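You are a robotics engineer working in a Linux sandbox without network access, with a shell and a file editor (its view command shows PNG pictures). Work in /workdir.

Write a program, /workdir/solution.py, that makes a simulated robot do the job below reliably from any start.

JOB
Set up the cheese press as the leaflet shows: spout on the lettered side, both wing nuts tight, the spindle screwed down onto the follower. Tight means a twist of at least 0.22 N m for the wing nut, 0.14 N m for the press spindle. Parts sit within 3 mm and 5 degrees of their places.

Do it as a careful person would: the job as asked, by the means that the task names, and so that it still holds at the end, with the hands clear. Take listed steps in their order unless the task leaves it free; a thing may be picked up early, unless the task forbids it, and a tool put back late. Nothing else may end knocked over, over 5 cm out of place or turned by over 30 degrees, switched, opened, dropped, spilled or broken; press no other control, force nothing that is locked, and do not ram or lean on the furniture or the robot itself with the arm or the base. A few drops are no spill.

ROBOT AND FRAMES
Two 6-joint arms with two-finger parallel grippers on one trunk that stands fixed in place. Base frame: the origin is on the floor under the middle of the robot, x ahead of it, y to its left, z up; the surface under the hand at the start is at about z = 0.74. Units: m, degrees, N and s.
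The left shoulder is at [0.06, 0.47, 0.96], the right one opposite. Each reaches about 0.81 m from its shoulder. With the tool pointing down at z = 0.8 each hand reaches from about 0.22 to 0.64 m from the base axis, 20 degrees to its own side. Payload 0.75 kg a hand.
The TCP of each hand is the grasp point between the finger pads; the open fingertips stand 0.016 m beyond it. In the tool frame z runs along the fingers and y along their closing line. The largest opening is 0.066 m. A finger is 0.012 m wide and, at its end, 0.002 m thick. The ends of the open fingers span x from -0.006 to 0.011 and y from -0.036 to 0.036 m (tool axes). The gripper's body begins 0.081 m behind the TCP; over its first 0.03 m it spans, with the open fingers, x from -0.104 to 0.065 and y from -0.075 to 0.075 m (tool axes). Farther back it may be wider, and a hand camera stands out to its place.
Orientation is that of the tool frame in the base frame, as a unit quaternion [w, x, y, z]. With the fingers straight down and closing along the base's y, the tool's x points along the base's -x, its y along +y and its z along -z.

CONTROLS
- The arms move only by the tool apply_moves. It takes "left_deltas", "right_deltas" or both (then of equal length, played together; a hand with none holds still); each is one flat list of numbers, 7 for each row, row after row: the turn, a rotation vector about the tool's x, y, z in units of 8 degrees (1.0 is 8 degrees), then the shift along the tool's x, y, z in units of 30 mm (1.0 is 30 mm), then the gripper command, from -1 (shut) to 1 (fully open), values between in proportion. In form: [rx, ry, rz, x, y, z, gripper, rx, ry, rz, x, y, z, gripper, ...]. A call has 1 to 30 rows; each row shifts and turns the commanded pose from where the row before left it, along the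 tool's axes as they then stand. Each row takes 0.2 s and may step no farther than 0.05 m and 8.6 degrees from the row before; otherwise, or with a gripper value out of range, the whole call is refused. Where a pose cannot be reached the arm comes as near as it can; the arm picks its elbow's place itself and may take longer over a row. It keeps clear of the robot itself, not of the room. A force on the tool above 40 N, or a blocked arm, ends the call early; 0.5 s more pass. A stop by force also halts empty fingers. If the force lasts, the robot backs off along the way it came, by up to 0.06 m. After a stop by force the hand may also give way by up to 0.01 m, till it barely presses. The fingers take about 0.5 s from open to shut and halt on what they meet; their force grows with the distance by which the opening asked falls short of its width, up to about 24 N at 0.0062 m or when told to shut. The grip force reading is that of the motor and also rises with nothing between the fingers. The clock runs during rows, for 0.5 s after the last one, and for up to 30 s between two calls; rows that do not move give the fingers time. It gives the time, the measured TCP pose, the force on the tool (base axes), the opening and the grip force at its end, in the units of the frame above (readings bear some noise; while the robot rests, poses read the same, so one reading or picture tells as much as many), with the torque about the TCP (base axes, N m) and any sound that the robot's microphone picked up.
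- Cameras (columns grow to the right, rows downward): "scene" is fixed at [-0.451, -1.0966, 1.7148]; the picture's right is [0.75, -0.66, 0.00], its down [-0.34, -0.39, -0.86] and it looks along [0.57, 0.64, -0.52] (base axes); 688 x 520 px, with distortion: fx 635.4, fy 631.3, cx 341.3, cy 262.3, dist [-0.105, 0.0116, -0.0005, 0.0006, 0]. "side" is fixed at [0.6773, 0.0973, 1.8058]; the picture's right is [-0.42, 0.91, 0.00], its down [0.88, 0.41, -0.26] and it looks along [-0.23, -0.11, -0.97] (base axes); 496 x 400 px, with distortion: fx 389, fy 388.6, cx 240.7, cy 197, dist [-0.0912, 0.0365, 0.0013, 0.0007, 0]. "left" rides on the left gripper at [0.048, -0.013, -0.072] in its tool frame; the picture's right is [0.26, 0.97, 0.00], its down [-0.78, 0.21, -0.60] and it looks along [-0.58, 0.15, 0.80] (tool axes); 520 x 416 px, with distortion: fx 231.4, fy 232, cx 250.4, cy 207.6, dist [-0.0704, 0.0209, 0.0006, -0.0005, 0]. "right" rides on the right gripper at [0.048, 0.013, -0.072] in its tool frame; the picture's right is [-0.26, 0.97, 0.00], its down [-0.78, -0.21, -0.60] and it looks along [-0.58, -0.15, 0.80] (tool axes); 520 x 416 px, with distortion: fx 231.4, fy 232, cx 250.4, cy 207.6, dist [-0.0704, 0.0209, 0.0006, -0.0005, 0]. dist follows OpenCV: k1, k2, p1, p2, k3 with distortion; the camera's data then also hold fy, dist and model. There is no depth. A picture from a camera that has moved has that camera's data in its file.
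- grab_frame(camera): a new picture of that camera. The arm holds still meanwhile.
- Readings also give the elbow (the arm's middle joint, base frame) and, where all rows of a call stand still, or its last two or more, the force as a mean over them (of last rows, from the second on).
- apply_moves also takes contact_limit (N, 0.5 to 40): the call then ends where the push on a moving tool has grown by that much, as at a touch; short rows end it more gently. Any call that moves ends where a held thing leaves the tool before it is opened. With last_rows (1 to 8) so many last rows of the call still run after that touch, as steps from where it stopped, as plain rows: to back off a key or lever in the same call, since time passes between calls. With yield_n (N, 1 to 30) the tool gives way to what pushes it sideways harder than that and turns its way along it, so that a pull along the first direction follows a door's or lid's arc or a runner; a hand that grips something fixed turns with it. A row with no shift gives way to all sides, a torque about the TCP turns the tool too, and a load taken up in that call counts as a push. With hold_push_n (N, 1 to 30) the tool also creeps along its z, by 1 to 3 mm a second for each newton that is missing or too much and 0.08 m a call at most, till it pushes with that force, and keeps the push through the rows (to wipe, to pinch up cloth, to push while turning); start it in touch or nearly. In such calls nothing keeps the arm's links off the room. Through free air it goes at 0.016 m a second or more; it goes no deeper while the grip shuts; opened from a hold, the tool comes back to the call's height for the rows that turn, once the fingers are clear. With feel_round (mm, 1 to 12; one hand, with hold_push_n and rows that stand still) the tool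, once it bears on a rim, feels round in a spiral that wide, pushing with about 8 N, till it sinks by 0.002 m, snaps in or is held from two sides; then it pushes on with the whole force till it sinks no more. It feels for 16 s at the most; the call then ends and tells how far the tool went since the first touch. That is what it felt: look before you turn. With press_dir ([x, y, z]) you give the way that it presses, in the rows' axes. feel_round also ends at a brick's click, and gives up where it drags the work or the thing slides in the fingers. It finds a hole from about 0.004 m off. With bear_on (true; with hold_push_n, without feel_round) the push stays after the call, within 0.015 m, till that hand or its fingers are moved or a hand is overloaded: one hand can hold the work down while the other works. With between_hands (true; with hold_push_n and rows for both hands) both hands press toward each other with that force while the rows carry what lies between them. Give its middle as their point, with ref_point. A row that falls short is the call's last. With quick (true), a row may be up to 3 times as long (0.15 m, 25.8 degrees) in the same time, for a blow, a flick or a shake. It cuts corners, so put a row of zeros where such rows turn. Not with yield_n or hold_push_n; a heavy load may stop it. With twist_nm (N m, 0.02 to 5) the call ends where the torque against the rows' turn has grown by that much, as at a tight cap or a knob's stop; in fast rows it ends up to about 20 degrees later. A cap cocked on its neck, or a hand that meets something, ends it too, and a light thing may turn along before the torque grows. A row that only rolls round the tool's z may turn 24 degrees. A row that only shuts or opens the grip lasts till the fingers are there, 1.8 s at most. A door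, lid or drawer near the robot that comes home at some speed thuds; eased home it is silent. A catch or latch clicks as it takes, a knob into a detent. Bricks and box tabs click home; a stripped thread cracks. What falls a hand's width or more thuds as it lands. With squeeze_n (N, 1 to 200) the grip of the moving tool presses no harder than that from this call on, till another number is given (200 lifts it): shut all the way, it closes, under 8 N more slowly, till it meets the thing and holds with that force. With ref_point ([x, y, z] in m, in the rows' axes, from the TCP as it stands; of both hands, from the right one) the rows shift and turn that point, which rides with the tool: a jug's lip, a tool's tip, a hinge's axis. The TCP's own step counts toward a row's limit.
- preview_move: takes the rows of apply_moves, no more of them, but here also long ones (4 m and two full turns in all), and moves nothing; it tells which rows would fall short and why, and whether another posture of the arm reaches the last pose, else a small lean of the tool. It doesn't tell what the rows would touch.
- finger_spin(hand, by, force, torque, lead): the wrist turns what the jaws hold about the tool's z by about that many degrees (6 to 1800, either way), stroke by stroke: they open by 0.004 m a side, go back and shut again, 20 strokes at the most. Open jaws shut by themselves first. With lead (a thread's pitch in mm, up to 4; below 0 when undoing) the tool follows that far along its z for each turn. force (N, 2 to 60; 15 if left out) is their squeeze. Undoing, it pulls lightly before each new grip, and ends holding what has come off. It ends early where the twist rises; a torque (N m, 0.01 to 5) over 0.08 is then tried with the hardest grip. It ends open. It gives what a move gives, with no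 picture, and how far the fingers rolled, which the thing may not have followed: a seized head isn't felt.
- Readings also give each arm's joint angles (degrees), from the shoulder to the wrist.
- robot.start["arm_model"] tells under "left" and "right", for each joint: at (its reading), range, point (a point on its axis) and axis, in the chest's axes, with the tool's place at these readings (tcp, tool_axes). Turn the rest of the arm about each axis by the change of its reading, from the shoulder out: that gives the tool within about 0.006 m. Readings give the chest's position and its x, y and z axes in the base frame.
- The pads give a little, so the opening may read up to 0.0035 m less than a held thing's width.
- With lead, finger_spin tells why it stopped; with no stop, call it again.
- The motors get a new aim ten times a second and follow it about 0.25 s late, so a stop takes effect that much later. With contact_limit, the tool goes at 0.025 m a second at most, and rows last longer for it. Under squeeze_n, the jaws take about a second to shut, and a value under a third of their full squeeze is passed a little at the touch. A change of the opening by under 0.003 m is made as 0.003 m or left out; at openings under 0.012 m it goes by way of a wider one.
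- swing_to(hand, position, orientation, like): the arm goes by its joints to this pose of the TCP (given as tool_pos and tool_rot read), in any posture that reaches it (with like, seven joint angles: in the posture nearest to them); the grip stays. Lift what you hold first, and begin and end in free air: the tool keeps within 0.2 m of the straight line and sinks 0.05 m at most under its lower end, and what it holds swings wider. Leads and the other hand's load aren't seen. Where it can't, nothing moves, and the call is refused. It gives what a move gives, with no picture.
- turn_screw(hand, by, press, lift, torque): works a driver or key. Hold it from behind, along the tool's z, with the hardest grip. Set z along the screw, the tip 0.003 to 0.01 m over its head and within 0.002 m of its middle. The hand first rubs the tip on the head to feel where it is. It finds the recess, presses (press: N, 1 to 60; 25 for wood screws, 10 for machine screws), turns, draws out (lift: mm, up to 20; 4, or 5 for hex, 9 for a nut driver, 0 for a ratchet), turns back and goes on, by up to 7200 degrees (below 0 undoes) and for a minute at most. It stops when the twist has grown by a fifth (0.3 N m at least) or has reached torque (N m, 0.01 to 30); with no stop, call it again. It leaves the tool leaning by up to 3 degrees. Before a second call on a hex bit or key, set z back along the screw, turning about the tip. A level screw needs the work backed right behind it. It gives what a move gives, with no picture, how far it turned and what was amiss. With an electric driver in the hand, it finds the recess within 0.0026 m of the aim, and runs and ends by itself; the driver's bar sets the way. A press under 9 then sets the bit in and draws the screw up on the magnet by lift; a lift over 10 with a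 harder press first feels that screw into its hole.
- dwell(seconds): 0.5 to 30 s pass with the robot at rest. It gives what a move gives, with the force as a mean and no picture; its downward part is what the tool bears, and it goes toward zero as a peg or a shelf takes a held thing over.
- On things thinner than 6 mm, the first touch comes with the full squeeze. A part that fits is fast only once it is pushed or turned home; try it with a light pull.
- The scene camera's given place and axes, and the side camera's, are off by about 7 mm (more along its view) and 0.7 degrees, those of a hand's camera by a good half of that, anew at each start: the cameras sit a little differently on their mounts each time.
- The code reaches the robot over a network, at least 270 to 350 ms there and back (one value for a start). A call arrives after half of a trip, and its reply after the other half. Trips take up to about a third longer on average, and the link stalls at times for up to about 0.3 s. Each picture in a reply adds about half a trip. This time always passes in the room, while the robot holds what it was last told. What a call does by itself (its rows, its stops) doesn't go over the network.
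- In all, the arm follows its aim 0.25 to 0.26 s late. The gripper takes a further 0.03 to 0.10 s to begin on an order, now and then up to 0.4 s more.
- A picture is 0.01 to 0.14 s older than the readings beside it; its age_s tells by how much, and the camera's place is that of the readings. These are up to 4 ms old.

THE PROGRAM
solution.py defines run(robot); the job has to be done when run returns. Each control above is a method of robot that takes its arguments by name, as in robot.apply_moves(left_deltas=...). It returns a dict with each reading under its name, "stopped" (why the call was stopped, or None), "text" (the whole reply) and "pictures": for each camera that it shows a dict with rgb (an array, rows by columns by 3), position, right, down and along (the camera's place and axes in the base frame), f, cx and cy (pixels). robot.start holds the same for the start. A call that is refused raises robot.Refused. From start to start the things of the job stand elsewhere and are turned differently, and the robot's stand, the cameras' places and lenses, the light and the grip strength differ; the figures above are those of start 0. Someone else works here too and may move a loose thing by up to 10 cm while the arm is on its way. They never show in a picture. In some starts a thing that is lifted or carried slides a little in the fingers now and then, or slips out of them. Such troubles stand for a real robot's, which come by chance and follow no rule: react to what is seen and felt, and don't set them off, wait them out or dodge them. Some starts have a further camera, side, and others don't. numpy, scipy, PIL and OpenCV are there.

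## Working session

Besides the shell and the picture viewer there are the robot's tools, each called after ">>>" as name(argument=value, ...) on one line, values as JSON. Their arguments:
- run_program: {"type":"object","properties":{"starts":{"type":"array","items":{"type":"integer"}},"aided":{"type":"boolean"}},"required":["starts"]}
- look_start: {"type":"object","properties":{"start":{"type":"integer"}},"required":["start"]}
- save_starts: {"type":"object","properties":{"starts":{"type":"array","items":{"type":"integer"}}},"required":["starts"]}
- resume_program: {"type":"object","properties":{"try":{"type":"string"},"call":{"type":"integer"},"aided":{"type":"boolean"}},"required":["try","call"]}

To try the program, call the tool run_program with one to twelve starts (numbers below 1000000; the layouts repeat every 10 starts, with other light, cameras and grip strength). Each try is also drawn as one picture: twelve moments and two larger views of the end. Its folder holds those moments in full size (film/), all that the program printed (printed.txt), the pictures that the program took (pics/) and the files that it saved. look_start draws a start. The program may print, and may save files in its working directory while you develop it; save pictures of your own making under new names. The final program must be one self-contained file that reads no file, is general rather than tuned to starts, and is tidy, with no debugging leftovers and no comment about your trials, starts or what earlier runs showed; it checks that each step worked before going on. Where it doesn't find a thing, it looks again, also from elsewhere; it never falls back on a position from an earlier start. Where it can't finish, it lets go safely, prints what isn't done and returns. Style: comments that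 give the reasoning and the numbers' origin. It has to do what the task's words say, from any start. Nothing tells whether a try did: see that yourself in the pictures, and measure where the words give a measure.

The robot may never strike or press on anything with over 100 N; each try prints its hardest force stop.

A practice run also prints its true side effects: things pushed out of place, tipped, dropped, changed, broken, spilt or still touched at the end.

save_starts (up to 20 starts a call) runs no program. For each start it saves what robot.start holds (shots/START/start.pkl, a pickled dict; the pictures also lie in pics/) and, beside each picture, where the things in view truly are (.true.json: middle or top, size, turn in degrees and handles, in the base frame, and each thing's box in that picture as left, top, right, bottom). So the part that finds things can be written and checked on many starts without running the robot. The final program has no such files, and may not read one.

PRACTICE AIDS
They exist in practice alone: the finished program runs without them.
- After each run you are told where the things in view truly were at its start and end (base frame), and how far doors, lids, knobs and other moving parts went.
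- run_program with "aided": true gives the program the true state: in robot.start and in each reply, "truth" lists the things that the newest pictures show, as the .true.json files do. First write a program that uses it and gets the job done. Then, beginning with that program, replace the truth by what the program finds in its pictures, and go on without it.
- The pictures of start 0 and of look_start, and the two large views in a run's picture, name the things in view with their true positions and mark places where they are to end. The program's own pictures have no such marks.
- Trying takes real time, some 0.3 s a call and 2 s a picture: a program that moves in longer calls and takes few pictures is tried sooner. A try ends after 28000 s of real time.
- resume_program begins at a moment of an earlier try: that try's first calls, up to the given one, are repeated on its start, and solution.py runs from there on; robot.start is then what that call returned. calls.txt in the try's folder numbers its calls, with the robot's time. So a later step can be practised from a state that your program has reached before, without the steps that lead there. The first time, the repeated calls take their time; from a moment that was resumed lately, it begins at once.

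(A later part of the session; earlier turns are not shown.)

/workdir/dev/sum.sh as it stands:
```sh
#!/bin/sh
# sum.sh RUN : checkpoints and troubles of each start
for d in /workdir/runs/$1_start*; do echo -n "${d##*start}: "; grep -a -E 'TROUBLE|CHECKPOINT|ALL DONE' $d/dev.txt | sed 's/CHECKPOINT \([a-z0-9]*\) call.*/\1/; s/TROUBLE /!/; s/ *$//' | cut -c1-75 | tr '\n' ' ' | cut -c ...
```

```bash
cd /workdir; cat src/g_skills.py src/i_parts.py
```

```text
# ------------------------------------------------------------------ skills

# A tool pose in the thing's frame, the gap that holding it reads as, the gap to come and go with, and a price.
# If the tool is canted against the faces that it pinches, their normal is given too.
Grasp = namedtuple('Grasp', 'local width opening price normal', defaults=[None])
HOVER = 0.04


def lies(thing):
    return angle_between(thing.pose[:3, 2], Z) > 30


def by_pose(function):
    """Remembers the results for poses, which come up many times where a thing is round."""
    results = {}

    def remembered(pose, *rest):
        key = (pose.round(4) + 0.0).tobytes(), *rest
        if key not in results:
            results[key] = function(pose, *rest)
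        return results[key]
    return remembered


class Worker(Finder):
    """Takes hold of things and sets them down."""

    def choose(self, hand, thing, targets, rise=HOVER, direct=False):
        """The grasp and the target pose with which arm and fingers have most room at both ends, or None.

        The other hand gets out of the way first."""
        self.withdraw(hand.partner)
        others = self.obstacles(hand, ignore=[thing])
        # A thing that is reckoned to reach into the table would leave no room for the fingertips.
        thing.local = raised(thing.local, max(0, TABLE - place(thing.pose, thing.shape.skin)[:, 2].min()))

        @by_pose
        def effort(tool, height):
            return (strain(hand.side, tool) + strain(hand.side, raised(tool, height))) / 2

        @by_pose
        def crowding(tool, width, opening, height):
            room = min(self.room_at(hand, angles, others, gap) + 0.05 * h
                       for h, gap in ((0, width), (0, opening), (height / 2, opening), (height, opening))
                       if (angles := hand.aim(raised(tool, h))) is not None)
            return 2 * np.exp(-room / 0.004) if room > 0.0005 else np.inf

        def crowdings(grasp, start, end):
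            first = crowding(start, grasp.width, grasp.opening, HOVER)
            return first if first == np.inf else first + crowding(end, grasp.width, grasp.opening, rise)

        options = []
        for grasp in grasps_of(thing, direct):
            start = thing.pose @ grasp.local
            if effort(start, HOVER) < np.inf:
                for target in targets:
                    end = target @ grasp.local
                    cost = grasp.price + effort(start, HOVER) + effort(end, rise) + angle_between(target[:3, 2], Z) / 25
                    options.append((cost, functools.partial(crowdings, grasp, start, end), (grasp, target)))
        return cheapest(options)

    def reach(self, hand, thing, grasp):
        """Brings the open fingers round the thing, measuring it on the way."""
        self.travel(hand, raised(thing.pose @ grasp.local, HOVER))
        if not shows(self.look(hand, thing), thing):
            thing.lost = True
            raise Trouble(f'the {thing.name} is not where it was')
        hand.grip(grasp.opening)
        hand.settle(raised(thing.pose @ grasp.local, HOVER / 2), 0.002)
        self.look(hand, thing)
        hand.settle(thing.pose @ grasp.local, 0.0015, tries=3)

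    def take(self, hand, thing, grasp):
        """Picks the thing up, and sees how it sits in the fingers."""
        self.reach(hand, thing, grasp)
        hand.grip(0)
        if not max(grasp.width - 0.004, 0.001) < hand.gap < grasp.width + 0.003:
            thing.lost = True
            raise Trouble(f'the fingers closed to {hand.gap * 1000:.1f} mm on the {thing.name}')
        # The pads centre the thing and square it up; only along their faces may it lie off.
        local = inv(grasp.local)
        local[[0, 2], 3] = (inv(hand.pose) @ thing.pose)[[0, 2], 3]
        if grasp.normal is not None:
            normal = local[:3, :3] @ grasp.normal
            local = turn(np.cross(normal, Y) * np.sign(normal[1]), np.degrees(1)) @ local
        thing.picked_at = thing.pose
        self.attach(thing, hand, spread([1.5, 0.5, 1.5], [1.5, 3, 2]), hand.pose @ local)
        hand.held, hand.grasp = thing, grasp._replace(width=hand.gap)
        hand.lift(HOVER)
        self.look(hand, thing)

    def release(self, hand, parent=None, rise=HOVER):
        thing, hand.held = hand.held, None
        thing.lost = False
        hand.relax()
        self.attach(thing, parent, spread(1.5, [1, 1, 1.5]))
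        hand.grip(hand.grasp.opening)
        hand.lift(rise)
        hand.grip(FULL_GAP)


# ------------------------------------------------------------ grasps of the parts

AZIMUTHS = range(0, 360, 15)
YAWS = [turn(Z, azimuth) for azimuth in AZIMUTHS]


def wall_grasps(radius, rim, depth, bearings, opening):
    """Pinches of a round wall. The tool leans along the wall, so that both pads lie flat on it."""
    return [Grasp(turn(Z, bearing) @ shift(radius, 0, rim - depth) @ pointing(side, lean, roll) @ shift(-PAD_X, 0, 0),
                  0.002, opening, (lean / 45) ** 2 + roll / 600)
            for bearing in bearings for side in (-90, 90) for lean in range(0, 50, 8) for roll in (0, 180)]


def round_grasps(heights, leans, width, opening, easy=90):
    return [Grasp(shift(0, 0, height) @ pointing(azimuth, lean, roll) @ shift(-PAD_X, 0, 0), width, opening,
                  (lean / easy) ** 2 + roll / 600)
            for height in heights for azimuth in AZIMUTHS for lean in leans for roll in (0, 180)]


# A tube may sit tighter on its rod than the pads hold it, so it is taken so deep that the palm can push on its top.
PALM = 0.081
GRASPS = {
    # The tray's spout leaves it at a bearing of -90 degrees.
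    'tray': wall_grasps(0.0604, 0.0198, -0.001, range(-60, 241, 15), 0.02),
    'mold': wall_grasps(0.0464, 0.085, 0.004, AZIMUTHS, 0.02),
    'follower': round_grasps([0.036], range(0, 90, 8), 0.035, 0.052),
    'tube': round_grasps([TUBE_LENGTH - PALM + 0.006], range(0, 15, 2), 0.0185, 0.04, 8),
    'crossbar': [Grasp(shift(0, 0, 0.02) @ pointing(azimuth, lean) @ turn(X, cant) @ shift(-PAD_X, 0, 0), 0.033, 0.052,
                       (lean / 40) ** 2 + abs(cant) / 8, Y)
                 for azimuth in (0, 180) for lean in range(-32, 33, 8) for cant in (0, -6, 6, -12, 12)],
    # Only the fingers' last 4 to 6 mm hold the flat washer.
    'washer': [grasp._replace(local=grasp.local @ shift(0, 0, depth - TIP), price=grasp.price - 200 * depth)
               for grasp in round_grasps([WASHER_HEIGHT / 2], range(0, 30, 5), 0.025, 0.04, 20)
               for depth in (0.004, 0.0025, 0.001)]}
# To turn a part, the wrist's axis has to be its own. A firm grip that is a millimetre off would shake the base and
# what lies on it. So the fingers stay 2.5 mm off the nut's hub and push its wings, and only just hold the knob.
NUT_TURNS = [Grasp(shift(0, 0, 0.005 + TIP) @ pointing(azimuth, 0), 0.022, 0.058, 0) for azimuth in (0, 180)]
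SPINDLE_TURNS = [Grasp(shift(0, 0, 0.057 + TIP) @ pointing(azimuth, 0), 0.039, 0.058, 0) for azimuth in range(0, 360, 45)]

# Ways to pinch a part that lies on its side: a point, the closing line, the width, by how much the fingertips may
# pass that point and by how much they must, and whether the part can then be turned upright and put in its place.
Pinch = namedtuple('Pinch', 'point line width most least direct', defaults=[False])
PINCHES = {'nut': [Pinch(0.018 * Z, X, 0.044, 0.012, 0.004, True), Pinch(0.016 * Z, X, 0.043, 0.008, 0.002),
                   Pinch(0.007 * Z, Z, 0.0145, 0.012, 0.003)],
           'spindle': [*[Pinch(0.064 * Z, yaw[:3, 0], 0.04, 0.012, 0.003, True) for yaw in YAWS[:12:3]],
                       Pinch(0.0637 * Z, Z, 0.02, -0.007, -0.012)],
           'tube': [Pinch(TUBE_LENGTH / 2 * Z, yaw[:3, 0], 0.0185, 0.012, 0.004) for yaw in YAWS[:12]],
           'crossbar': [Pinch(0.01 * Z, Z, 0.02, -0.002, -0.008), Pinch(0.01 * Z, Y, 0.033, 0.002, -0.003)],
           'tray': [Pinch(np.array([0, -0.088, 0.011]), X, 0.026, 0.008, 0.002)]}


def grasps_of(thing, direct):
    """The thing's own grasps, and pinches from above that lean about their closing line and a little across it."""
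    floor, grasps = place(thing.pose, thing.shape.skin)[:, 2].min(), list(GRASPS.get(thing.name, []))
    for pinch in PINCHES.get(thing.name, []):
        line, opening = thing.pose[:3, :3] @ pinch.line, pinch.width + 0.016
        if abs(line[2]) < 0.4 and (pinch.direct or not direct and (lies(thing) or not GRASPS.get(thing.name))):
            for side, lean, cant in itertools.product((-90, 90), range(-50, 51, 5), (0, -10, 10)):
                tool = shift(place(thing.pose, pinch.point)) @ pointing(heading(line) + side, lean) @ turn(X, cant)
                tool, fingers = tool @ shift(-PAD_X, 0, pinch.most - TIP), fingers_shape(opening)
                back = max(0, floor + 0.0012 - place(tool, fingers.skin)[:, 2].min()) / -tool[2, 2]
                local, askew = inv(thing.pose) @ tool @ shift(0, 0, -back), norm(np.cross(line, tool[:3, 1]))
                if pinch.most - back - askew * pinch.width / 2 > pinch.least and thing.shape.distance(place(local, fingers.skin)) > 0:
                    grasps.append(Grasp(local, pinch.width, opening, 0.5 * (not pinch.direct) + (lean / 50) ** 2 + 3 * askew, pinch.line))
    return grasps
```

```bash
cd /workdir; cat src/d_hand.py src/f_scene.py; cat dev/u3.py dev/top.py
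```

```text
# ------------------------------------------------------------------- hands

# What the joint errors do not explain: it changes over about 25 degrees of joint travel.
HAND_SLACK = spread([0.7, 0.7, 0.9], [0.25, 0.25, 0.15])
MOUNT_SLACK = spread(3, 0.4)
FULL_GAP = 0.066
# A command never runs farther ahead of a joint than this (degrees); the motors are at their limit by then.
MOST_TRAIL = 2.5
# Degrees that each joint gives for each N m, from the readings while the hand pushes on something fixed.
GIVE = np.array([0.75, 0.2, 0.24, 0.74, 1.5, 5.5])


def camera_pose(picture):
    pose = shift(picture['position'])
    pose[:3, :3] = Rotation.from_matrix(np.array([picture[axis] for axis in ('right', 'down', 'along')]).T).as_matrix()
    return pose


class Hand(Thing):
    """One arm with its gripper and camera. Poses are true ones; angles are as the motors read them."""

    def __init__(self, robot, belief, side):
        super().__init__(side, GRIPPER, belief.put(Linkage(side), Linkage.SPREAD))
        self.robot, self.belief, self.side = robot, belief, side
        belief.put(self, HAND_SLACK)
        self.parent.set(self.read_angles(robot.start))
        self.take(robot.start)
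        self.read_mount = inv(self.read_pose(robot.start)) @ camera_pose(robot.start['pictures'][side])
        self.camera = belief.put(Thing(side + ' camera', None, self, self.read_mount), MOUNT_SLACK)
        self.command, self.opening = self.angles - self.friction(self.angles)[0], self.gap
        self.held = self.grasp = self.partner = None

    @property
    def angles(self):
        return self.parent.angles

    def read_pose(self, reply):
        pose = shift(reply[self.side + '_tool_pos'])
        pose[:3, :3] = Rotation.from_quat(np.roll(reply[self.side + '_tool_rot'], -1)).as_matrix()
        return pose

    def refined(self, coarse, tool):
        """The angles from the tool's pose, which is read more finely than the joints are."""
        fine = joint_angles(self.side, tool)
        return fine if fine is not None and abs(fine - coarse).max() < 3 else coarse

    def read_angles(self, reply):
        return self.refined(np.delete(reply[self.side + '_joint angles'], 2) * JOINT_SIGN[self.side], self.read_pose(reply))

    def take(self, reply):
        self.moved_to(self.read_angles(reply))
        self.gap = reply[self.side + '_finger_gap']
        self.force = np.array(reply[self.side + '_wrist_force'])
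        self.torque = -self.read_pose(reply)[:3, 2] @ reply[self.side + '_ft_torque']

    def moved_to(self, angles):
        travel = abs(angles - self.angles).max()
        keep = np.exp(-travel / 25 - 0.04 * min(travel, 1))
        self.local = nudged(np.eye(4), keep * twist_between(np.eye(4), self.local))
        self.belief.fade(self, keep, np.sqrt(1 - keep ** 2) * HAND_SLACK)
        self.parent.set(angles)

    def picture(self):
        """An arm at rest creeps by some millimetres, so its angles are taken anew from the camera's place."""
        picture = self.robot.grab_frame(camera=self.side)['pictures'][self.side]
        self.moved_to(self.refined(self.angles, camera_pose(picture) @ inv(self.read_mount)))
        view = View(picture, self.camera)
        view.hand, view.angles = self, self.angles
        if self.gap > 0.055 and not self.held:
            self.sight_fingers(view)
        view.cover(fingers_shape(round(self.gap, 3)), self.pose)
        return view

    def sight_fingers(self, view):
        """The open fingers tell where on the gripper the camera sits."""
        covariance = self.belief.relative(self, self.camera)[1]
        if covariance[:3, :3].trace() > 0.0005 ** 2:
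            fit = view.fit(finger_edges(self.gap), self.pose, covariance)
            if fit.quality > 0.6:
                self.belief.learn(self, self.camera, fit)

    def aim(self, pose):
        """The motor angles that bring the tool truly to the pose, or None."""
        angles = joint_angles(self.side, pose @ inv(self.local))
        if angles is None or (angles < JOINT_LOW).any() or (angles > JOINT_HIGH).any():
            return None
        return angles - self.parent.basis(angles) @ self.parent.errors

    def friction(self, angles):
        """A joint rests within a band round its command: the band's middle and half width, in degrees."""
        torques = gravity_torques(self.side, angles)
        return (np.array([0, 0.45, 0.45, 0, 0, 0]) + np.array([0, 0.07, 0, 2, 0.5, 0]) * torques,
                np.array([0.12, 0.35, 0.42, 0.27, 0.27, 0.22]) + np.array([0, 0.055, 0, 0, 0, 0]) * abs(torques))

    def send(self, commands, **options):
        """Commands these motor angles one after the other. Returns why the robot stopped early, or None."""
        rows, last = [], chain(self.side, self.command)[2]
        for command in commands:
            pose = chain(self.side, command)[2]
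            step = twist_between(np.eye(4), inv(last) @ pose).round(9)
            rows.append([*np.degrees(step[3:]) / 8, *step[:3] / 0.03, 2 * self.opening / FULL_GAP - 1])
            last = pose
        for first in range(0, len(rows), 30):
            deltas = np.clip(rows[first:first + 30], -9, [9] * 6 + [1]).ravel().tolist()
            try:
                reply = self.robot.apply_moves(**{self.side + '_deltas': deltas}, **options)
            except self.robot.Refused as refusal:
                raise Trouble(f'a move was refused: {refusal}') from refusal
            self.take(reply)
            self.partner.take(reply)
            stopped = reply['stopped']
            self.command = self.angles - self.friction(self.angles)[0] if stopped else commands[first:first + 30][-1]
            if self.held and self.gap < self.grasp.width / 2:
                self.held.lost = True
                raise Trouble(f'the {self.held.name} slipped out of the fingers')
            if stopped:
                return stopped
        return None

    def follow(self, path, touching=False, **options):
        """Moves through these motor angles, leading each joint by the friction that it has to overcome.

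        In free air the command ends in the middle of the friction band, where the joints do not creep."""
        middle, half = self.friction(self.angles)
        start = last = self.angles
        trail, commands = np.clip(start - self.command - middle, -MOST_TRAIL, MOST_TRAIL), []
        for angles in path:
            middle, half = self.friction(angles)
            way = np.sign(angles - last)
            due = np.clip(abs(angles - last) / 0.06 - 0.3, 0, 1) * (-way * trail < half)
            trail = trail + due * (-way * half - trail)
            commands.append(angles - middle - trail)
            last = angles
        commands += [commands[-1]] * 2 + [last - middle] * (not touching)
        stopped = self.send(subdivided([self.command] + commands, self.side), **options)
        if not stopped and not touching:
            # Only changes of the command matter, so loads and model errors are dropped from the reckoning here.
            trail = np.where(abs(self.angles - start) > 2, 0, self.angles - self.command - middle)
            self.command = self.angles - middle - np.clip(trail, -half, half)
        return stopped

    def line(self, goal, step=0.012):
        """Motor angles along the straight way to the pose."""
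        start = self.pose
        twist = twist_between(start, goal)
        count = int(max(norm(twist[:3]) / step, np.degrees(norm(twist[3:])) / 4)) + 1
        path = [self.aim(nudged(start, twist * k / count)) for k in range(1, count + 1)]
        if path[-1] is None:
            raise Trouble(f'the {self.side} hand does not reach {goal[:3, 3].round(3)}')
        return [angles for angles in path if angles is not None]

    def move(self, goal, step=0.012, **options):
        return self.follow(self.line(goal, step), **options)

    def lift(self, height):
        """Goes straight up by so much, or as far as the arm reaches."""
        aims = [self.aim(raised(self.pose, level)) for level in np.linspace(0, height, int(height / 0.012) + 2)[1:]]
        if path := [angles for angles in aims if angles is not None]:
            self.follow(path)

    def settle(self, goal, within=0.001, point=np.zeros(3), tries=6):
        """Corrects until that point of the tool is so near its goal; the joints stick and slip by about 1 mm."""
        for _ in range(tries):
            error = twist_between(self.pose @ shift(point), goal @ shift(point))
            if norm(error[:3]) < within and np.degrees(norm(error[3:])) < max(0.8, 500 * within):
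                return True
            if self.move(goal):
                break
        return False

    def sinking(self):
        """The degrees by which the joints turn while the tool sinks by 2 mm."""
        return self.line(raised(self.pose, -0.002))[-1] - self.line(self.pose)[-1]

    def ways(self):
        """The ways (1 or -1) in which the joints are to arrive from above; those that hardly turn follow gravity."""
        return np.where(self.sinking() > -0.1, 1, -1)

    def dab(self, goal, ways, rise):
        """Rises to so far over the pose and comes down to it, with the joints arriving in these ways.

        Each joint is first drawn back by more than its friction band. Where the tool lands then repeats to about
        0.5 mm, so a miss can be allowed for."""
        path = np.array([self.line(raised(goal, height), 1)[-1] for height in np.linspace(rise, 0, round(rise / 0.002) + 1)])
        path = path[-1] + ways * np.minimum(ways * (path - path[-1]), 0)
        middle, half = self.friction(path[-1])
        top, down = path[0] - middle - ways * (1.45 * half + 0.2), path - middle + ways * half
        self.send(subdivided([self.command, top, top, *np.linspace(top, down[0], 4)[:-1], *down, down[-1]], self.side))

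    def levers(self):
        """The torque on each joint for each N that pushes the tool up."""
        axes, pivots, tool = chain(self.side, self.angles)
        return np.cross(axes, tool[:3, 3] - pivots)[:, 2]

    def loaded(self, angles, force):
        """The command with which the arm sinks to these angles against that force, without wandering sideways."""
        middle, half = self.friction(angles)
        return angles - middle + np.clip(self.sinking() / 0.06, -1, 1) * half - GIVE * self.levers() * force

    def press(self, goal, most, slack=0.0, pivot=None):
        """Goes on straight down to the pose, pushing with up to about so many N; returns the height that is left.

        Within the slack of the goal, a stall is taken for the end. Higher up, an edge may have caught in a bore;
        the tool is then rocked by 2 degrees about the pivot, if one is given."""
        stiffness = 1 / np.radians(GIVE @ self.levers() ** 2)
        lead = self.command - self.loaded(self.angles, 0)
        force, drift, rock, stalls = 0, np.zeros(3), np.eye(4), 0
        for _ in range(80):
            height = self.pose[2, 3] - goal[2, 3]
            # A step that is not followed adds 6 N at the most.
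            step = min(min(most, 6) / stiffness, height + slack + 0.001)
            aim = rock @ raised(goal, height - step)
            command = self.loaded(self.line(shift(-drift) @ aim)[-1], force) + lead
            stopped = self.send(np.linspace(self.command, command, 4)[1:])
            left = self.pose[2, 3] - goal[2, 3]
            stalled, needed = height - left < 0.2 * step, max(0, force + 0.7 * stiffness * (step - height + left))
            drift = np.clip(drift + 0.5 * (self.pose - aim)[:3, 3], -0.006, 0.006) * [1, 1, 0]
            say('  press', ((self.pose - goal)[:3, 3] * 1000).round(1), round(force, 1), self.force, self.gap, stalls)
            # The force reading holds up to 6 N of the joints' friction, and at 40 N the robot backs off.
            if needed < force or needed < most and self.force[2] < min(most + 6, 28):
                force = needed
            elif stalled and pivot is not None and stalls < 8:
                stalls += 1
                rock = shift(pivot) @ turn(place(turn(Z, 100 * stalls), X), 2) @ shift(-pivot)
            elif stalled:
                break
            if stopped or left < (slack if stalled else 0.0005 - slack):
                break
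        return left

    def relax(self, keep=0.0):
        """Takes back what the command has run ahead of the arm, but for this part of the friction band."""
        middle, half = self.friction(self.angles)
        rest = self.angles - middle
        self.send(subdivided([self.command, np.clip(self.command, rest - keep * half, rest + keep * half)], self.side))

    def grip(self, opening):
        self.opening = min(opening, FULL_GAP)
        self.send([self.command])

    def roll(self, end, step, **options):
        """Rolls the wrist to that angle in rows of up to so many degrees."""
        count = int(abs(end - self.command[5]) / step - 1e-6) + 1
        return self.send(np.linspace(self.command, [*self.command[:5], end], count + 1)[1:], **options)


def subdivided(path, side):
    """The path after its first point, with points put in so that no row exceeds 35 mm or 7.5 degrees."""
    result = []
    for start, end in zip(path, path[1:]):
        twist = twist_between(chain(side, start)[2], chain(side, end)[2])
        count = int(max(norm(twist[:3]) / 0.035, np.degrees(norm(twist[3:])) / 7.5, abs(end - start).max() / 12)) + 1
        result += list(np.linspace(start, end, count + 1)[1:])
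    return result


# ---------------------------------------------------------------- planning

def strain(side, tool):
    """Near 0 for a pose that the arm takes with ease, 1 at a joint's limit, infinite beyond."""
    angles = joint_angles(side, tool)
    margins = -1 if angles is None else np.minimum(angles - JOINT_LOW, JOINT_HIGH - angles)
    return np.exp(-margins / 15).sum() if np.min(margins) > 3 else np.inf


def cheapest(options):
    """Of (rough cost, function for the rest of the cost, result), the result that costs least, or None."""
    least, best = np.inf, None
    for rough, rest, result in sorted(options, key=lambda option: option[0]):
        if rough >= least:
            break
        cost = rough + rest()
        if cost < least:
            least, best = cost, result
    return best


def rest_angles(side):
    """Drawn in and high, beside the work."""
    return joint_angles(side, shift(SHOULDER[side] + [0.24, 0, 0.1]) @ pointing(0, 0))


class Planner:
    """Knows what stands where, and finds free poses and ways for the hands."""

    def __init__(self, robot):
        self.robot, self.belief, self.things, self.tips = robot, Filter(), [], []
        self.hands = self.left, self.right = [Hand(robot, self.belief, side) for side in ('left', 'right')]
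        self.left.partner, self.right.partner = self.right, self.left
        self.chance = np.random.default_rng(0)

    def obstacles(self, hand, ignore=(), other_hand=True):
        other = hand.partner
        return ([(thing.shape, thing.pose) for thing in self.things if thing is not hand.held and thing not in ignore]
                + [(ROOM, np.eye(4))] + [(GRIPPER, other.pose), (fingers_shape(round(other.gap, 3)), other.pose)] * other_hand)

    def room_at(self, hand, angles, obstacles, gap=None, load=None):
        """The least clearance of gripper, forearm, fingers and load (a shape and its pose in the tool frame).

        The gripper's size is known less well than the fingers' is, so 8 mm are taken off its clearance."""
        _, pivots, tool = chain(hand.side, angles + hand.parent.basis(angles) @ hand.parent.errors)
        tool = tool @ hand.local
        parts = [(GRIPPER, tool, 0.008), (fingers_shape(round(hand.gap if gap is None else gap, 3)), tool, 0)]
        if load:
            parts.append((load[0], tool @ load[1], 0))
        forearm = np.linspace(pivots[2], pivots[3], 12)
        least = min(place(pose, shape.skin)[:, 2].min() - TABLE for shape, pose, _ in parts)
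        for other, other_pose in obstacles:
            least = min(least, other.distance(place(inv(other_pose), forearm)) - 0.045,
                        *[clearance(shape, pose, other, other_pose) - doubt for shape, pose, doubt in parts])
        return least

    def way_to(self, hand, goal):
        """A free way in joint space: straight if it can be, else by one or two points that lie higher."""
        obstacles, start = self.obstacles(hand), hand.angles
        load = hand.held and (hand.held.shape, hand.held.local)
        room = functools.partial(self.room_at, hand, obstacles=obstacles, load=load)
        ends = [(chain(hand.side, angles)[2][:3, 3], room(angles)) for angles in (start, goal)]

        def free(angles):
            # 2 cm cover what the arm cuts off its corners; near the ends there is only what the ends have.
            here = chain(hand.side, angles)[2][:3, 3]
            return room(angles) > min(0.02, *[0.7 * least - 0.002 + 0.1 * norm(here - point) for point, least in ends])

        def higher(angles, height):
            tool = shift(0, 0, height) @ chain(hand.side, angles)[2]
            for inwards in np.arange(0, 0.3, 0.02):
                result = hand.aim(shift(inwards * (SHOULDER[hand.side] - tool[:3, 3]) * [1, 1, 0]) @ tool)
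                if result is not None:
                    return result
            return angles

        plain = [[], *[[higher((start + goal) / 2, h)] for h in (0.05, 0.12)],
                 *[[higher(start, a), higher(goal, b)] for a, b in itertools.product((0.04, 0.1, 0.2), repeat=2)]]
        chancy = ([np.clip(higher(end, self.chance.uniform(0, 0.25)) + self.chance.normal(0, [12, 10, 12, 10, 10, 20]),
                           JOINT_LOW, JOINT_HIGH) for end in (start, goal)] for _ in range(150))
        for stops in itertools.chain(plain, chancy):
            path = subdivided([start, *stops, goal], hand.side)
            if all(map(free, stops + path[2::3] + path[1::3] + path[::3])):
                return path
        return None

    def travel(self, hand, goal):
        """Goes to a pose, or to motor angles, round whatever stands between."""
        angles = hand.aim(goal) if goal.ndim == 2 else goal
        path = None if angles is None else self.way_to(hand, angles)
        if path is None:
            raise Trouble(f'no free way for the {hand.side} hand')
        # Shorter first and last steps, so that neither the arm nor its load is jerked.
        path = [(2 * hand.angles + path[0]) / 3, *path[:-1], (2 * path[-1] + [hand.angles, *path][-2]) / 3, path[-1]]
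        stopped = hand.follow(path)
        if stopped:
            raise Trouble(f'the {hand.side} hand was stopped on its way: {stopped}')


from top import *
def rep(J,nut):
    h=J.right
    print('nut',nut.pose[:3,3].round(3),'tilt',round(angle_between(nut.pose[:3,2],Z)),'foot heading',round(heading(-nut.pose[:3,2])),'from shoulder',round(heading(nut.pose[:3,3]-SHOULDER['right'])),round(norm((nut.pose[:3,3]-SHOULDER['right'])[:2]),3),'x.z',nut.pose[2,0].round(2))
    G=grasps_of(nut);others=J.obstacles(h,ignore=[nut],other_hand=False)
    for g in G:
        t=nut.pose@g.local;s=(strain('right',t)+strain('right',raised(t,HOVER)))/2
        if s<np.inf: print('  w',g.width,'lean',round(angle_between(t[:3,2],-Z)),round(heading(t[:2,2])),round(s,2),'room',[round(1000*J.room_at(h,h.aim(t),others,gap),1) for gap in (g.width,g.opening)])
    print('  of',len(G),sorted({(g.width,round(angle_between((nut.pose@g.local)[:3,2],-Z))) for g in G}))
J=load('/workdir/runs/024_start59/nearleft.state');J.left.partner,J.right.partner=J.right,J.left
for nut in J.named('nut'): rep(J,nut)
J=load('/workdir/runs/024_start55/nut1.state');J.left.partner,J.right.partner=J.right,J.left
for nut in J.named('nut'):
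    if not nut.parent: rep(J,nut)
# top.py RUN:STATE ... : plan views of saved states
from devlib import *
class Dev(Job): pass
def load(path,robot=None):
    class Un(pickle.Unpickler):
        def persistent_load(s,p): return robot if p[0]=='robot' else SHAPES[p[1]] if p[0]=='shape' else None if p[0]=='none' else globals()[p[1]]
    return Un(open(path,'rb')).load()
def plan_view(things,tag='',extra=()):
    s=450;im=np.full((int(.8*s),int(1.4*s),3),255,np.uint8)
    px=lambda p:np.c_[(0.7-p[:,1])*s,(0.92-p[:,0])*s].round().astype(np.int32)
    for side in SHOULDER:
        for r in (.552,.59,.69): cv2.circle(im,tuple(map(int,px(SHOULDER[side][None])[0])),int(r*s),(220,220,220))
    cv2.line(im,*[tuple(map(int,q)) for q in px(np.array([[PLATFORM_EDGE,-.6],[PLATFORM_EDGE,.6]]))],(0,0,0))
    for name,pose,col in [(t.name,t.pose,(0,0,0)) for t in things]+list(extra):
        sk=place(pose,SHAPES[name].skin)[:,:2];cv2.polylines(im,[px(sk[ConvexHull(sk).vertices])],True,col)
        cv2.putText(im,name[:3],tuple(map(int,px(sk.mean(0)[None])[0]-[10,-3])),0,.35,(200,0,0))
        if name=='base': cv2.circle(im,tuple(map(int,px(place(pose,np.array([[0,-.08,0]])))[0])),3,(0,0,255),-1)
    cv2.putText(im,tag,(4,14),0,.5,(0,0,200));return im
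if __name__=='__main__':
    mont([plan_view(load(glob.glob(f'/workdir/runs/{a.split(":")[0]}*/{a.split(":")[1]}.state')[0]).things,a) for a in sys.argv[1:]],'/workdir/v/top.png',3,1)
```

```bash
cd /workdir; sed -n 1,273p src/b_shapes.py
```

```text
# ------------------------------------------------------------------ shapes

class Shape:
    """A rigid thing made of convex blocks and upright rings, with points along the edges that pictures show."""
    # A fit is trusted if this part of the points lies on edges of the picture; in a wrong place it is 0.1 to 0.4.
    trust = 0.58
    # Edges behind it are not looked for so far beside it either.
    fringe = 0.0005

    def __init__(self, step):
        self.step = step
        self.edge_points = self.edge_ways = self.skin = np.zeros((0, 3))
        self.blocks, self.rings, self.rounding = [], [], None

    def _edges(self, points, ways, seen):
        self.skin = np.vstack([self.skin, points])
        if seen:
            self.edge_points = np.vstack([self.edge_points, points])
            self.edge_ways = np.vstack([self.edge_ways, ways])

    def line(self, start, end, seen=True):
        way = np.subtract(end, start)
        count = max(2, round(norm(way) / self.step))
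        self._edges(start + np.outer((np.arange(count) + 0.5) / count, way), np.tile(way / norm(way), (count, 1)), seen)
        return self

    def circle(self, z, radius, x=0, y=0, seen=True):
        angles = np.linspace(0, 2 * np.pi, max(12, int(2 * np.pi * radius / self.step)), endpoint=False)
        out = np.c_[np.cos(angles), np.sin(angles), 0 * angles]
        self._edges([x, y, z] + radius * out, np.cross(Z, out), seen)
        return self

    def block(self, *layers, seen=True):
        """The convex body through these polygons, which have equally many corners."""
        layers = np.array(layers, float)
        for start, end in itertools.chain(zip(layers.reshape(-1, 3), np.roll(layers, 1, 1).reshape(-1, 3)),
                                          zip(layers[:-1].reshape(-1, 3), layers[1:].reshape(-1, 3))):
            self.line(start, end, seen)
        self.skin = np.vstack([self.skin, *layers])
        self.blocks.append(np.unique(ConvexHull(layers.reshape(-1, 3)).equations.round(7), axis=0))
        return self

    def box(self, xs, ys, zs, seen=True):
        corners = (xs[0], ys[0]), (xs[1], ys[0]), (xs[1], ys[1]), (xs[0], ys[1])
        return self.block(*[[(x, y, z) for x, y in corners] for z in zs], seen=seen)

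    def ring(self, zs, radius, bore=0, x=0, y=0, rims=(True, True), seen=True):
        for z, rim in zip(zs, rims):
            for r in filter(None, (radius, bore)):
                self.circle(z, r, x, y, seen and rim)
        for out in (X, Y, -X, -Y):
            self.line([x, y, zs[0]] + radius * out, [x, y, zs[1]] + radius * out, seen=False)
        self.rings.append((x, y, *zs, radius, bore, seen))
        return self

    def without(self, test):
        keep = ~test(*self.edge_points.T)
        self.edge_points, self.edge_ways = self.edge_points[keep], self.edge_ways[keep]
        return self

    def outline(self, eye):
        """Edge points and their directions, with the rings' outlines as they are seen from the eye."""
        points, ways = [self.edge_points], [self.edge_ways]
        for x, y, low, high, radius, _, seen in self.rings:
            if seen:
                count = max(2, round((high - low) / self.step))
                towards = np.arctan2(eye[1] - y, eye[0] - x)
                half = np.arccos(min(1, radius / (np.hypot(eye[0] - x, eye[1] - y) + 1e-9)))
                for angle in (towards - half, towards + half):
                    foot = [x + radius * np.cos(angle), y + radius * np.sin(angle), low]
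                    points.append(foot + np.outer((np.arange(count) + 0.5) / count, (high - low) * Z))
                    ways.append(np.tile(Z, (count, 1)))
        return np.vstack(points), np.vstack(ways)

    def rounded(self, points, ways, eye):
        """Moves the points on the first block's edges to where these show if they are rounded off."""
        if not self.rounding:
            return points
        planes = self.blocks[0]
        out = (abs(points @ planes[:, :3].T + planes[:, 3]) < 1e-6) @ planes[:, :3]
        grazing = np.cross(ways, eye - points)
        grazing *= np.sign((grazing * out).sum(1, keepdims=True)) / norm(grazing, axis=1, keepdims=True)
        shows = np.where((grazing * out).sum(1, keepdims=True) > 1, grazing, out / np.sqrt(2))
        return points + self.rounding * (shows - out) * (norm(out, axis=1, keepdims=True) > 1.2)

    def hides(self, points, eye, grow=-0.0002):
        """Which points have the shape, grown by so much, between themselves and the eye."""
        way = eye - points + 1e-9
        hidden = np.zeros(len(points), bool)
        for planes in self.blocks:
            rate = way @ planes[:, :3].T
            cut = (grow - planes[:, 3] - points @ planes[:, :3].T) / rate
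            hidden |= np.where(rate > 0, cut, 1).min(1, initial=1) > np.where(rate < 0, cut, 0).max(1, initial=0)
        flat = (way[:, :2] ** 2).sum(1)
        for x, y, low, high, radius, bore, _ in self.rings:
            ends = (np.array([[low - grow], [high + grow]]) - points[:, 2]) / way[:, 2]
            out = points[:, :2] - [x, y]
            nearest = -(out * way[:, :2]).sum(1) / flat
            miss = (out ** 2).sum(1) / flat - nearest ** 2
            outer, inner = (np.sqrt(np.maximum(r ** 2 / flat - miss, 0)) for r in (radius + grow, max(bore - grow, 0)))
            enter = np.maximum(np.maximum(ends.min(0), 0), nearest - outer)
            leave = np.minimum(np.minimum(ends.max(0), 1), nearest + outer)
            hidden |= (leave > enter) & ((not bore) | (enter < nearest - inner) | (leave > nearest + inner))
        return hidden

    def distance(self, points):
        """How far the nearest of the points is outside (below 0: inside); a little too low at corners."""
        least = [(points @ planes[:, :3].T + planes[:, 3]).max(1).min() for planes in self.blocks]
        for x, y, low, high, radius, bore, _ in self.rings:
            out = np.hypot(points[:, 0] - x, points[:, 1] - y)
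            across = np.maximum(out - radius, bore - out) if bore else out - radius
            least.append(np.maximum(across, np.maximum(low - points[:, 2], points[:, 2] - high)).min())
        return min(least)

    def done(self):
        self.middle = (self.skin.min(0) + self.skin.max(0)) / 2
        self.radius = norm(self.skin - self.middle, axis=1).max()
        return self


def clearance(shape, pose, other, other_pose, enough=0.03):
    apart = norm(place(pose, shape.middle) - place(other_pose, other.middle)) - shape.radius - other.radius
    if apart > enough:
        return apart
    relative = inv(other_pose) @ pose
    return min(other.distance(place(relative, shape.skin)), shape.distance(place(inv(relative), other.skin)))


# The parts' sizes, measured in close pictures. Each has its origin in the middle of its underside, z up.
ROD_X, ROD_TOP, ROD_RADIUS = 0.095, 0.2055, 0.004
BASE_HALF, BASE_TOP = (0.12, 0.08), 0.035
TUBE_LENGTH, BAR_HEIGHT, WASHER_HEIGHT, SPINDLE_LENGTH = 0.124, 0.02, 0.004, 0.074
BOARD_TOP, SPOUT_LENGTH = 0.01, 0.1046
BOARD_HALF, STANDS, STAND_TOP = (0.11, 0.09), ((-0.08, -0.057), (-0.01, -0.057)), 0.02
PLATES = {'base': (BASE_HALF, BASE_TOP), 'board': (BOARD_HALF, BOARD_TOP)}
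SIGNS = (-1, 1)


def both(half):
    return -half, half


def base_shape():
    """It stands on hidden feet. The lettering, and so the spout, is on the side of -y. Rods and pegs taper."""
    shape = Shape(0.006).box(both(BASE_HALF[0]), both(BASE_HALF[1]), (0.005, BASE_TOP))
    shape.rounding = 0.0025
    for sign in SIGNS:
        shape.ring((BASE_TOP, 0.2015), ROD_RADIUS, x=sign * ROD_X, rims=(True, False))
        shape.ring((0.2015, ROD_TOP), 0.003, x=sign * ROD_X, seen=False)
        for other in SIGNS:
            shape.ring((BASE_TOP, 0.043), 0.0038, x=sign * 0.0475, y=other * 0.0475, rims=(True, False))
            shape.ring((0.043, 0.047), 0.002, x=sign * 0.0475, y=other * 0.0475, seen=False)
    return shape


def tip_shape():
    """A rod's threaded end, with the origin at its top."""
    shape = Shape(0.002).ring((-0.025, -0.003), 0.0039, rims=(False, False))
    return shape.ring((-0.003, 0), 0.0029, seen=False).circle(0, 0.0029)


def tray_shape():
    """A round dish with four nubs that centre the mold; its wall is open towards the spout, along -y."""
    shape = Shape(0.004).ring((0.002, 0.0198), 0.062, 0.0588, rims=(False, True)).circle(0.0018, 0.062)
    for sign in SIGNS:
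        shape.box((sign * 0.0112, sign * 0.0137), (-SPOUT_LENGTH, -0.06), (0.0018, 0.02))
        for other in SIGNS:
            shape.ring((0.003, 0.0095), 0.0028, x=sign * 0.037, y=other * 0.037, rims=(False, False))
    shape.without(lambda x, y, z: (abs(x) < 0.016) & (y < 0) & (y > -0.0621))
    return shape.ring((0, 0.003), 0.061, seen=False).box(both(0.0137), (-SPOUT_LENGTH, -0.06), (0.0018, 0.003), seen=False)


def mold_shape():
    """It is filled with curd up to 58 mm."""
    shape = Shape(0.005).ring((0.058, 0.085), 0.048, 0.0448, rims=(False, True)).circle(0.0016, 0.048)
    return shape.ring((0, 0.0584), 0.048, rims=(False, False)).circle(0.0584, 0.0445)


def follower_shape():
    shape = Shape(0.004).ring((0, 0.008), 0.0435).ring((0.008, 0.0425), 0.0178, rims=(True, False))
    return shape.ring((0.0425, 0.045), 0.0155, seen=False).circle(0.045, 0.0155)


def crossbar_shape():
    shape = Shape(0.005).box(both(0.115), both(0.017), (0, BAR_HEIGHT))
    for x, radius in ((-ROD_X, 0.0045), (ROD_X, 0.0045), (0, 0.0068), (0, 0.011)):
        shape.circle(BAR_HEIGHT, radius, x)
    return shape


def nut_shape():
    """The wings lie along x."""
    shape = Shape(0.0025).ring((0, 0.014), 0.0085, 0.00415)
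    wing = (0.0084, 0.0031), (0.0206, 0.0094), (0.0225, 0.021), (0.0144, 0.0222), (0.0084, 0.0146)
    for sign in SIGNS:
        shape.block(*[[(sign * x, y, z) for x, z in wing] for y in both(0.0015)])
    return shape


def spindle_shape():
    """A plain pilot, the thread, and an eight-sided knob with flats that face x and y. Its black edges hardly show."""
    shape = Shape(0.003).ring((0, 0.003), 0.003, rims=(True, False)).ring((0.003, 0.026), 0.0042, rims=(False, False))
    shape.ring((0.026, 0.0535), 0.0052, rims=(False, False))
    shape.trust = 0.48
    corners = np.array([place(turn(Z, 22.5 + 45 * k), X) for k in range(8)]) / np.cos(np.radians(22.5))
    knob = (0.0535, 0.0145), (0.0571, 0.0205), (0.071, 0.0205), (SPINDLE_LENGTH, 0.0173)
    return shape.block(*[corners * half + z * Z for z, half in knob])


def board_shape():
    """The parts board with the spindle's holder, the two stands that the washers lie on and the tubes' pegs."""
    shape = Shape(0.007).box(both(BOARD_HALF[0]), both(BOARD_HALF[1]), (0, BOARD_TOP))
    shape.box((0.052, 0.088), (0.032, 0.068), (BOARD_TOP, 0.045)).circle(0.045, 0.007, 0.07, 0.05)
    for x, y in STANDS:
        shape.box((x - 0.005, x + 0.005), (y - 0.013, y + 0.013), (BOARD_TOP, STAND_TOP), seen=False)
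        shape.ring((BOARD_TOP, 0.038), 0.0035, x=x, y=0.055, seen=False)
    return shape


def leaflet_shape():
    """An A3 sheet that leans back on its stand; the origin is the middle of its foot."""
    shape = Shape(0.012).block(*[[(x, 0, 0), (x, 0.134, 0.265), (x, 0.193, 0)] for x in both(0.21)])
    return shape.without(lambda x, y, z: y > 0.51 * z + 0.002)


SHAPES = {kind: shape.done() for kind, shape in {
    'base': base_shape(), 'tip': tip_shape(), 'tray': tray_shape(), 'mold': mold_shape(), 'follower': follower_shape(),
    'tube': Shape(0.004).ring((0, TUBE_LENGTH), 0.01, 0.0043), 'crossbar': crossbar_shape(),
    'washer': Shape(0.002).ring((0, WASHER_HEIGHT), 0.013, 0.00436), 'nut': nut_shape(),
    'spindle': spindle_shape(), 'board': board_shape(), 'leaflet': leaflet_shape()}.items()}

# Crossbar and tray look much the same either way up. Only the upper face shows the flange of the bush, or the wall's
# inner rim: that edge, how far it may lie off the outline (mm), and the part of it that then fits at the least.
TOP_MARKS = {'crossbar': (Shape(0.002).circle(BAR_HEIGHT, 0.011).done(), 0.7, 0.7),
             'tray': (Shape(0.004).circle(0.0198, 0.0588).done(), 0.3, 0.52)}

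# A finger in the tool frame as (z, x from, x to, thickness), from the hand pictures and the robot's description.
TIP, PAD_X = 0.0162, 0.003  # where the fingers end, and their middle there
FINGER = (TIP, -0.0013, 0.0087, 0.002), (-0.02, -0.0145, 0.0155, 0.0172), (-0.07, -0.032, 0.027, 0.04)
# The finger's edges that the hand camera sees against the room; y counts outwards from the pad.
FINGER_EDGES = (((0.0087, -0.0001, 0.0165), (-0.0013, -0.0004, 0.0158)),
                ((-0.0013, -0.0004, 0.0158), (-0.0233, 0.0057, -0.045)),
                ((0.0087, -0.0001, 0.0165), (0.0155, 0.0172, -0.02)))


@functools.lru_cache(100)
def fingers_shape(gap):
    shape = Shape(0.006)
    shape.fringe = 0.002
    for sign in SIGNS:
        shape.block(*[[(x, sign * (gap / 2 + y), z) for x, y in ((back, 0), (front, 0), (front, thick), (back, thick))]
                      for z, back, front, thick in FINGER], seen=False)
    return shape.done()


def finger_edges(gap):
    shape = Shape(0.003)
    for sign, ends in itertools.product(SIGNS, FINGER_EDGES):
        shape.line(*[np.array([x, sign * (gap / 2 + y), z]) for x, y, z in ends])
    return shape.done()


# The gripper behind the fingers: rail, motor, the bracket on one side and the camera on the other.
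GRIPPER = (Shape(0.012).box(both(0.035), both(0.075), (-0.14, -0.07)).box(both(0.04), both(0.04), (-0.23, -0.14))
           .box((-0.11, -0.03), both(0.035), (-0.16, -0.1)).box((0.03, 0.07), both(0.035), (-0.11, -0.058)).done())

# What belongs to the robot's place: its platform, the arms' feet, and the walls behind the table and on its left.
PLATFORM_EDGE = 0.185
ROOM = (Shape(1).box((-0.4, PLATFORM_EDGE), both(0.6), (0.5, 0.81))
        .ring((0.8, 1.02), 0.09, 0, *SHOULDER['left'][:2]).ring((0.8, 1.02), 0.09, 0, *SHOULDER['right'][:2])
        .box((0.92, 1.2), both(1), (0.5, 2)).box((-0.4, 1.2), (0.735, 1), (0.5, 2)).done())
```

```bash
cd /workdir; sh dev/sum.sh 025 | cut -c1-170 | head -120; cat dev/seg.sh
```

```text
60: [30] found [41] survey [147] nearleft [187] tray [233] mold [291] filled [291] near [369] tube1 [446] tubes [655] bar [747] washer1 [811] washers [934] !the nut slipp

61: [30] found [39] survey [137] nearleft [195] tray [233] mold [295] filled [295] near [378] tube1 [465] tubes [506] bar [545] washer1 [600] washers [787] nut1 [975] nut

62: [30] found [38] survey [161] nearleft [198] tray [230] mold [289] filled [289] near [361] tube1 [442] tubes [590] bar [628] washer1 [688] washers [867] nut1 [927] !no

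63: [30] found [41] survey [150] nearleft [187] tray [200] !the mold slipped out of the fingers [210] !the mold is not where it was [317] mold [377] filled [377] near [46

64: [30] found [36] survey [157] nearleft [198] tray [257] mold [316] filled [316] near [380] tube1 [467] tubes [512] bar [549] washer1 [612] washers [628] !the nut slipp

65: [30] found [35] survey [208] nearleft [218] !the tray slipped out of the fingers [288] tray [433] mold [473] filled [473] near [565] tube1 [690] tubes [779] !the cros

66: [30] found [38] survey [129] nearleft [162] tray [215] mold [280] !the follower slipped out of the fingers [378] filled [419] near [501] tube1 [564] tubes [607] bar [

67: [30] found [42] survey [235] nearleft [278] tray [315] mold [372] filled [422] near [513] tube1 [590] tubes [674] bar [717] washer1 [773] washers [973] nut1 [1357] nu

68: [30] found [39] survey [159] nearleft [193] tray [298] mold [355] filled [355] near [487] tube1 [565] tubes [608] bar [651] washer1 [703] washers [896] nut1 [1071] nu

69: [30] found [41] survey [211] nearleft [253] tray [369] mold [431] filled [431] near [510] !the tube sits 144.7 mm off [534] !the tube sits 144.9 mm off [557] !the tub

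#!/bin/sh
# seg.sh run a b [grep -v pattern]
awk -F'[][]' -v a=$2 -v b=$3 '$2+0>=a && $2+0<=b' /workdir/runs/$1*/dev.txt | grep -v "${4:-look \|  press}" | sed 's/  */ /g; s/\[ /[/g; s/ \]/]/g; s/STOPPED apply_moves stopped//; s/; the commanded.*//' | cut -c1-${5:-170}
```

```bash
cd /workdir; ls runs/025_start63 runs/025_start63/pics | head -40; grep -n "TROUBLE\|CHECK\|==" runs/025_start63/printed.txt | cut -c1-120 | head -40
```

```text
runs/025_start63:
calls.txt
dev.txt
filled.state
film
film.png
found.state
log.pkl
mold.state
near.state
nearleft.state
o
pics
printed.txt
snaps.pkl
solution.py
survey.state
tray.state
tube1.state
tubes.state

runs/025_start63/pics:
000_left.json
000_left.png
000_right.json
000_right.png
000_scene.json
000_scene.png
000_side.json
000_side.png
004_right.json
004_right.png
007_right.json
007_right.png
009_right.json
009_right.png
012_right.json
012_right.png
014_right.json
014_right.png
```

```bash
cd /workdir; sh dev/sum.sh 025 | grep "^63\|^65\|^69\|^60" | cut -c170-900; grep -n "tubes\b" runs/025_start63/dev.txt | head -3; sh dev/seg.sh 025_start63 555 640 "look " 150 | head -90
```

```text
ped out of the fingers [950] !no grasp for the nut [955] !no grasp for the nut [960] !no grasp for the nut [965] !no grasp for the nut 
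61] tube1 [532] tubes [616] !the crossbar sits 20.0 mm off [639] !the crossbar sits 20.2 mm off [662] !the crossbar sits 20.1 mm off [683] !the crossbar sits 20.1 mm off [702] !the crossbar sits 20.1 mm off 
ssbar sits 20.5 mm off [797] !the crossbar sits 20.5 mm off [816] !the crossbar sits 20.1 mm off [834] !the crossbar sits 20.1 mm off [854] !the crossbar sits 20.1 mm off 
be sits 144.9 mm off [582] !the tube sits 144.8 mm off [611] !the tube sits 144.9 mm off 
419:[532] CHECKPOINT tubes call 532
[555] at crossbar 204.3 [1.7 1.1 1.4] 0.0333 TRUE [0.349, -0.05] z204-224 yaw-33 tilt0
[555] peck [-1.2 -0.5 -3.2] [-0.3 0.4 -0.2]
[558] at crossbar 206.1 [1.2 1.2 2.1] 0.0333 TRUE [0.349, -0.049] z206-226 yaw-33 tilt0
[558] peck [-1.7 0. -1.4] [-0.4 0.3 0.]
[561] at crossbar 206.7 [-0.2 -0.6 0.7] 0.0333 TRUE [0.349, -0.049] z206-226 yaw-33 tilt0
[561] peck [-1.5 0.2 -0.8] [-0.4 0.3 0.2]
[564] at crossbar 207.2 [0.9 0.5 1.1] 0.0333 TRUE [0.349, -0.048] z206-227 yaw-33 tilt0
[564] peck [-1.2 1. -0.3] [-0.2 0.5 0.1]
[567] at crossbar 207.2 [0.6 1.6 1.7] 0.0333 TRUE [0.349, -0.05] z207-227 yaw-33 tilt0
[567] peck [-1.6 -0.8 -0.3] [-0.5 0.5 0.]
[570] at crossbar 207.2 [1.7 1.3 1.8] 0.0333 TRUE [0.35, -0.05] z207-227 yaw-33 tilt0
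[570] peck [-0.4 -0.5 -0.3] [-0.5 0.4 -0.]
[571] press [0. 0.1 0.1] 0 [1.1 1.1 2.2] 0.0333 0
[573] at crossbar 196.4 [1.1 1.1 2.2] 0.0333 TRUE [0.349, -0.05] z196-216 yaw-33 tilt0
[573] pressed [-1. -0.2 -9.1] [-0.2 0.3 -0.]
[574] press [0.6 1. 30.6] 0 [1.2 -0.4 1.6] 0.0333 0
[575] press [-0. 0.4 22.8] 1.6 [1.3 2.2 1.3] 0.0333 0
[576] press [0.3 0.4 18.9] 1.6 [3.2 2.3 13.2] 0.0333 0
[577] press [0.3 0.3 18.7] 3.6 [2.1 2.3 16.4] 0.0333 0
[578] press [0.6 0.3 18.4] 3.6 [-4.9 -6. 11.1] 0.0333 1
[579] press [0.6 0.3 18.3] 7.7 [-3.7 -5.4 14.8] 0.0333 1
[580] press [0.2 0.7 17.5] 7.7 [1.6 2.3 18.7] 0.0333 2
[581] press [-0.2 -0. 17.6] 7.7 [0.6 -0.4 20.] 0.0333 3
[582] press [0. -0.4 16.7] 7.7 [-2.6 -3.9 15.1] 0.0333 4
[583] press [-0. 0.3 16.4] 7.7 [-1.5 -3.2 15.4] 0.0335 5
[584] press [-0.4 0.5 16.1] 7.7 [1.2 2.2 20.8] 0.0335 6
[585] press [-0.4 -0.1 15.6] 7.7 [1.5 1.8 18.7] 0.0333 7
[586] press [0.2 -0. 15.1] 7.7 [-1. -2.1 15.9] 0.0333 8
[588] at crossbar 179.3 [-1. -2.1 15.9] 0.0333 TRUE [0.35, -0.049] z179-200 yaw-33 tilt1
[594] at crossbar 179.0 [3.3 4.3 1.5] 0.066 TRUE [0.35, -0.049] z179-199 yaw-33 tilt0
[603] press [-0.5 0.7 21.] 0 [1.8 1.1 16.9] 0.018 0
[604] press [-0.5 0.6 21.] 4.2 [1.7 1.8 20.2] 0.018 0
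[605] press [-0.4 0.3 21.] 8.4 [1.2 -0.4 21.] 0.018 0
[606] press [-0.4 0.3 20.9] 12.6 [-1.6 -1. 24.1] 0.018 0
[607] press [-0.5 0.2 20.9] 16.8 [-3.9 -6.1 24.7] 0.018 0
[608] press [-0.3 0.2 20.8] 21.0 [-1.9 -2.2 32.] 0.018 0
[609] press [-0.3 0.6 20.5] 21.0 [-2.9 -4.5 28.1] 0.018 1
[610] press [-0.6 1. 20.7] 21.0 [-1.1 -0.4 34.9] 0.018 2
[611]  in row 3 (right hand): the force on the tool passed its limit at 40 N (the readings are from after the stop)
[611] press [-1.5 -0.2 21.9] 21.0 [-5.2 -7.4 -1.6] 0.0175 3
[616] at crossbar 179.0 [-3.2 -2.6 -2.7] 0.066 TRUE [0.35, -0.049] z179-200 yaw-33 tilt0
[616] seated crossbar [-0.2 1.5 20.] [2.1 3.1 -179.8] TRUE [0.35, -0.049] z179-200 yaw-33 tilt0
[616] TROUBLE the crossbar sits 20.0 mm off 
[627] press [0.5 0.5 21.] 0 [2.8 1.1 19.8] 0.0179 0
[628] press [0.4 0.2 20.9] 4.2 [-1.8 -4.4 22.5] 0.0179 0
[629] press [0.4 0.2 20.9] 8.3 [-0.8 -1.3 25.6] 0.0179 0
[630] press [0.6 -0.1 20.9] 12.5 [-1.6 -4.1 27.3] 0.0179 0
[631] press [0.7 -0. 20.8] 16.7 [2.2 0.8 36.] 0.0179 0
[632] press [0.9 0.5 20.7] 16.7 [-3.8 -7.4 27.8] 0.0179 1
[633] press [1. 0.3 20.5] 20.9 [-2.1 -4.9 34.] 0.0179 1
[634]  in row 3 (right hand): the force on the tool passed its limit at 44 N (the readings are from after the stop)
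[634] press [0.7 0.7 21.1] 20.9 [0.7 1.1 1.8] 0.0172 2
[639] at crossbar 179.1 [-0.5 0.3 -1.4] 0.0656 TRUE [0.35, -0.049] z179-199 yaw-33 tilt0
[639] seated crossbar [-0.1 1.6 20.1] [2.1 3.1 -179.8] TRUE [0.35, -0.049] z179-199 yaw-33 tilt0
[639] TROUBLE the crossbar sits 20.2 mm off 
```

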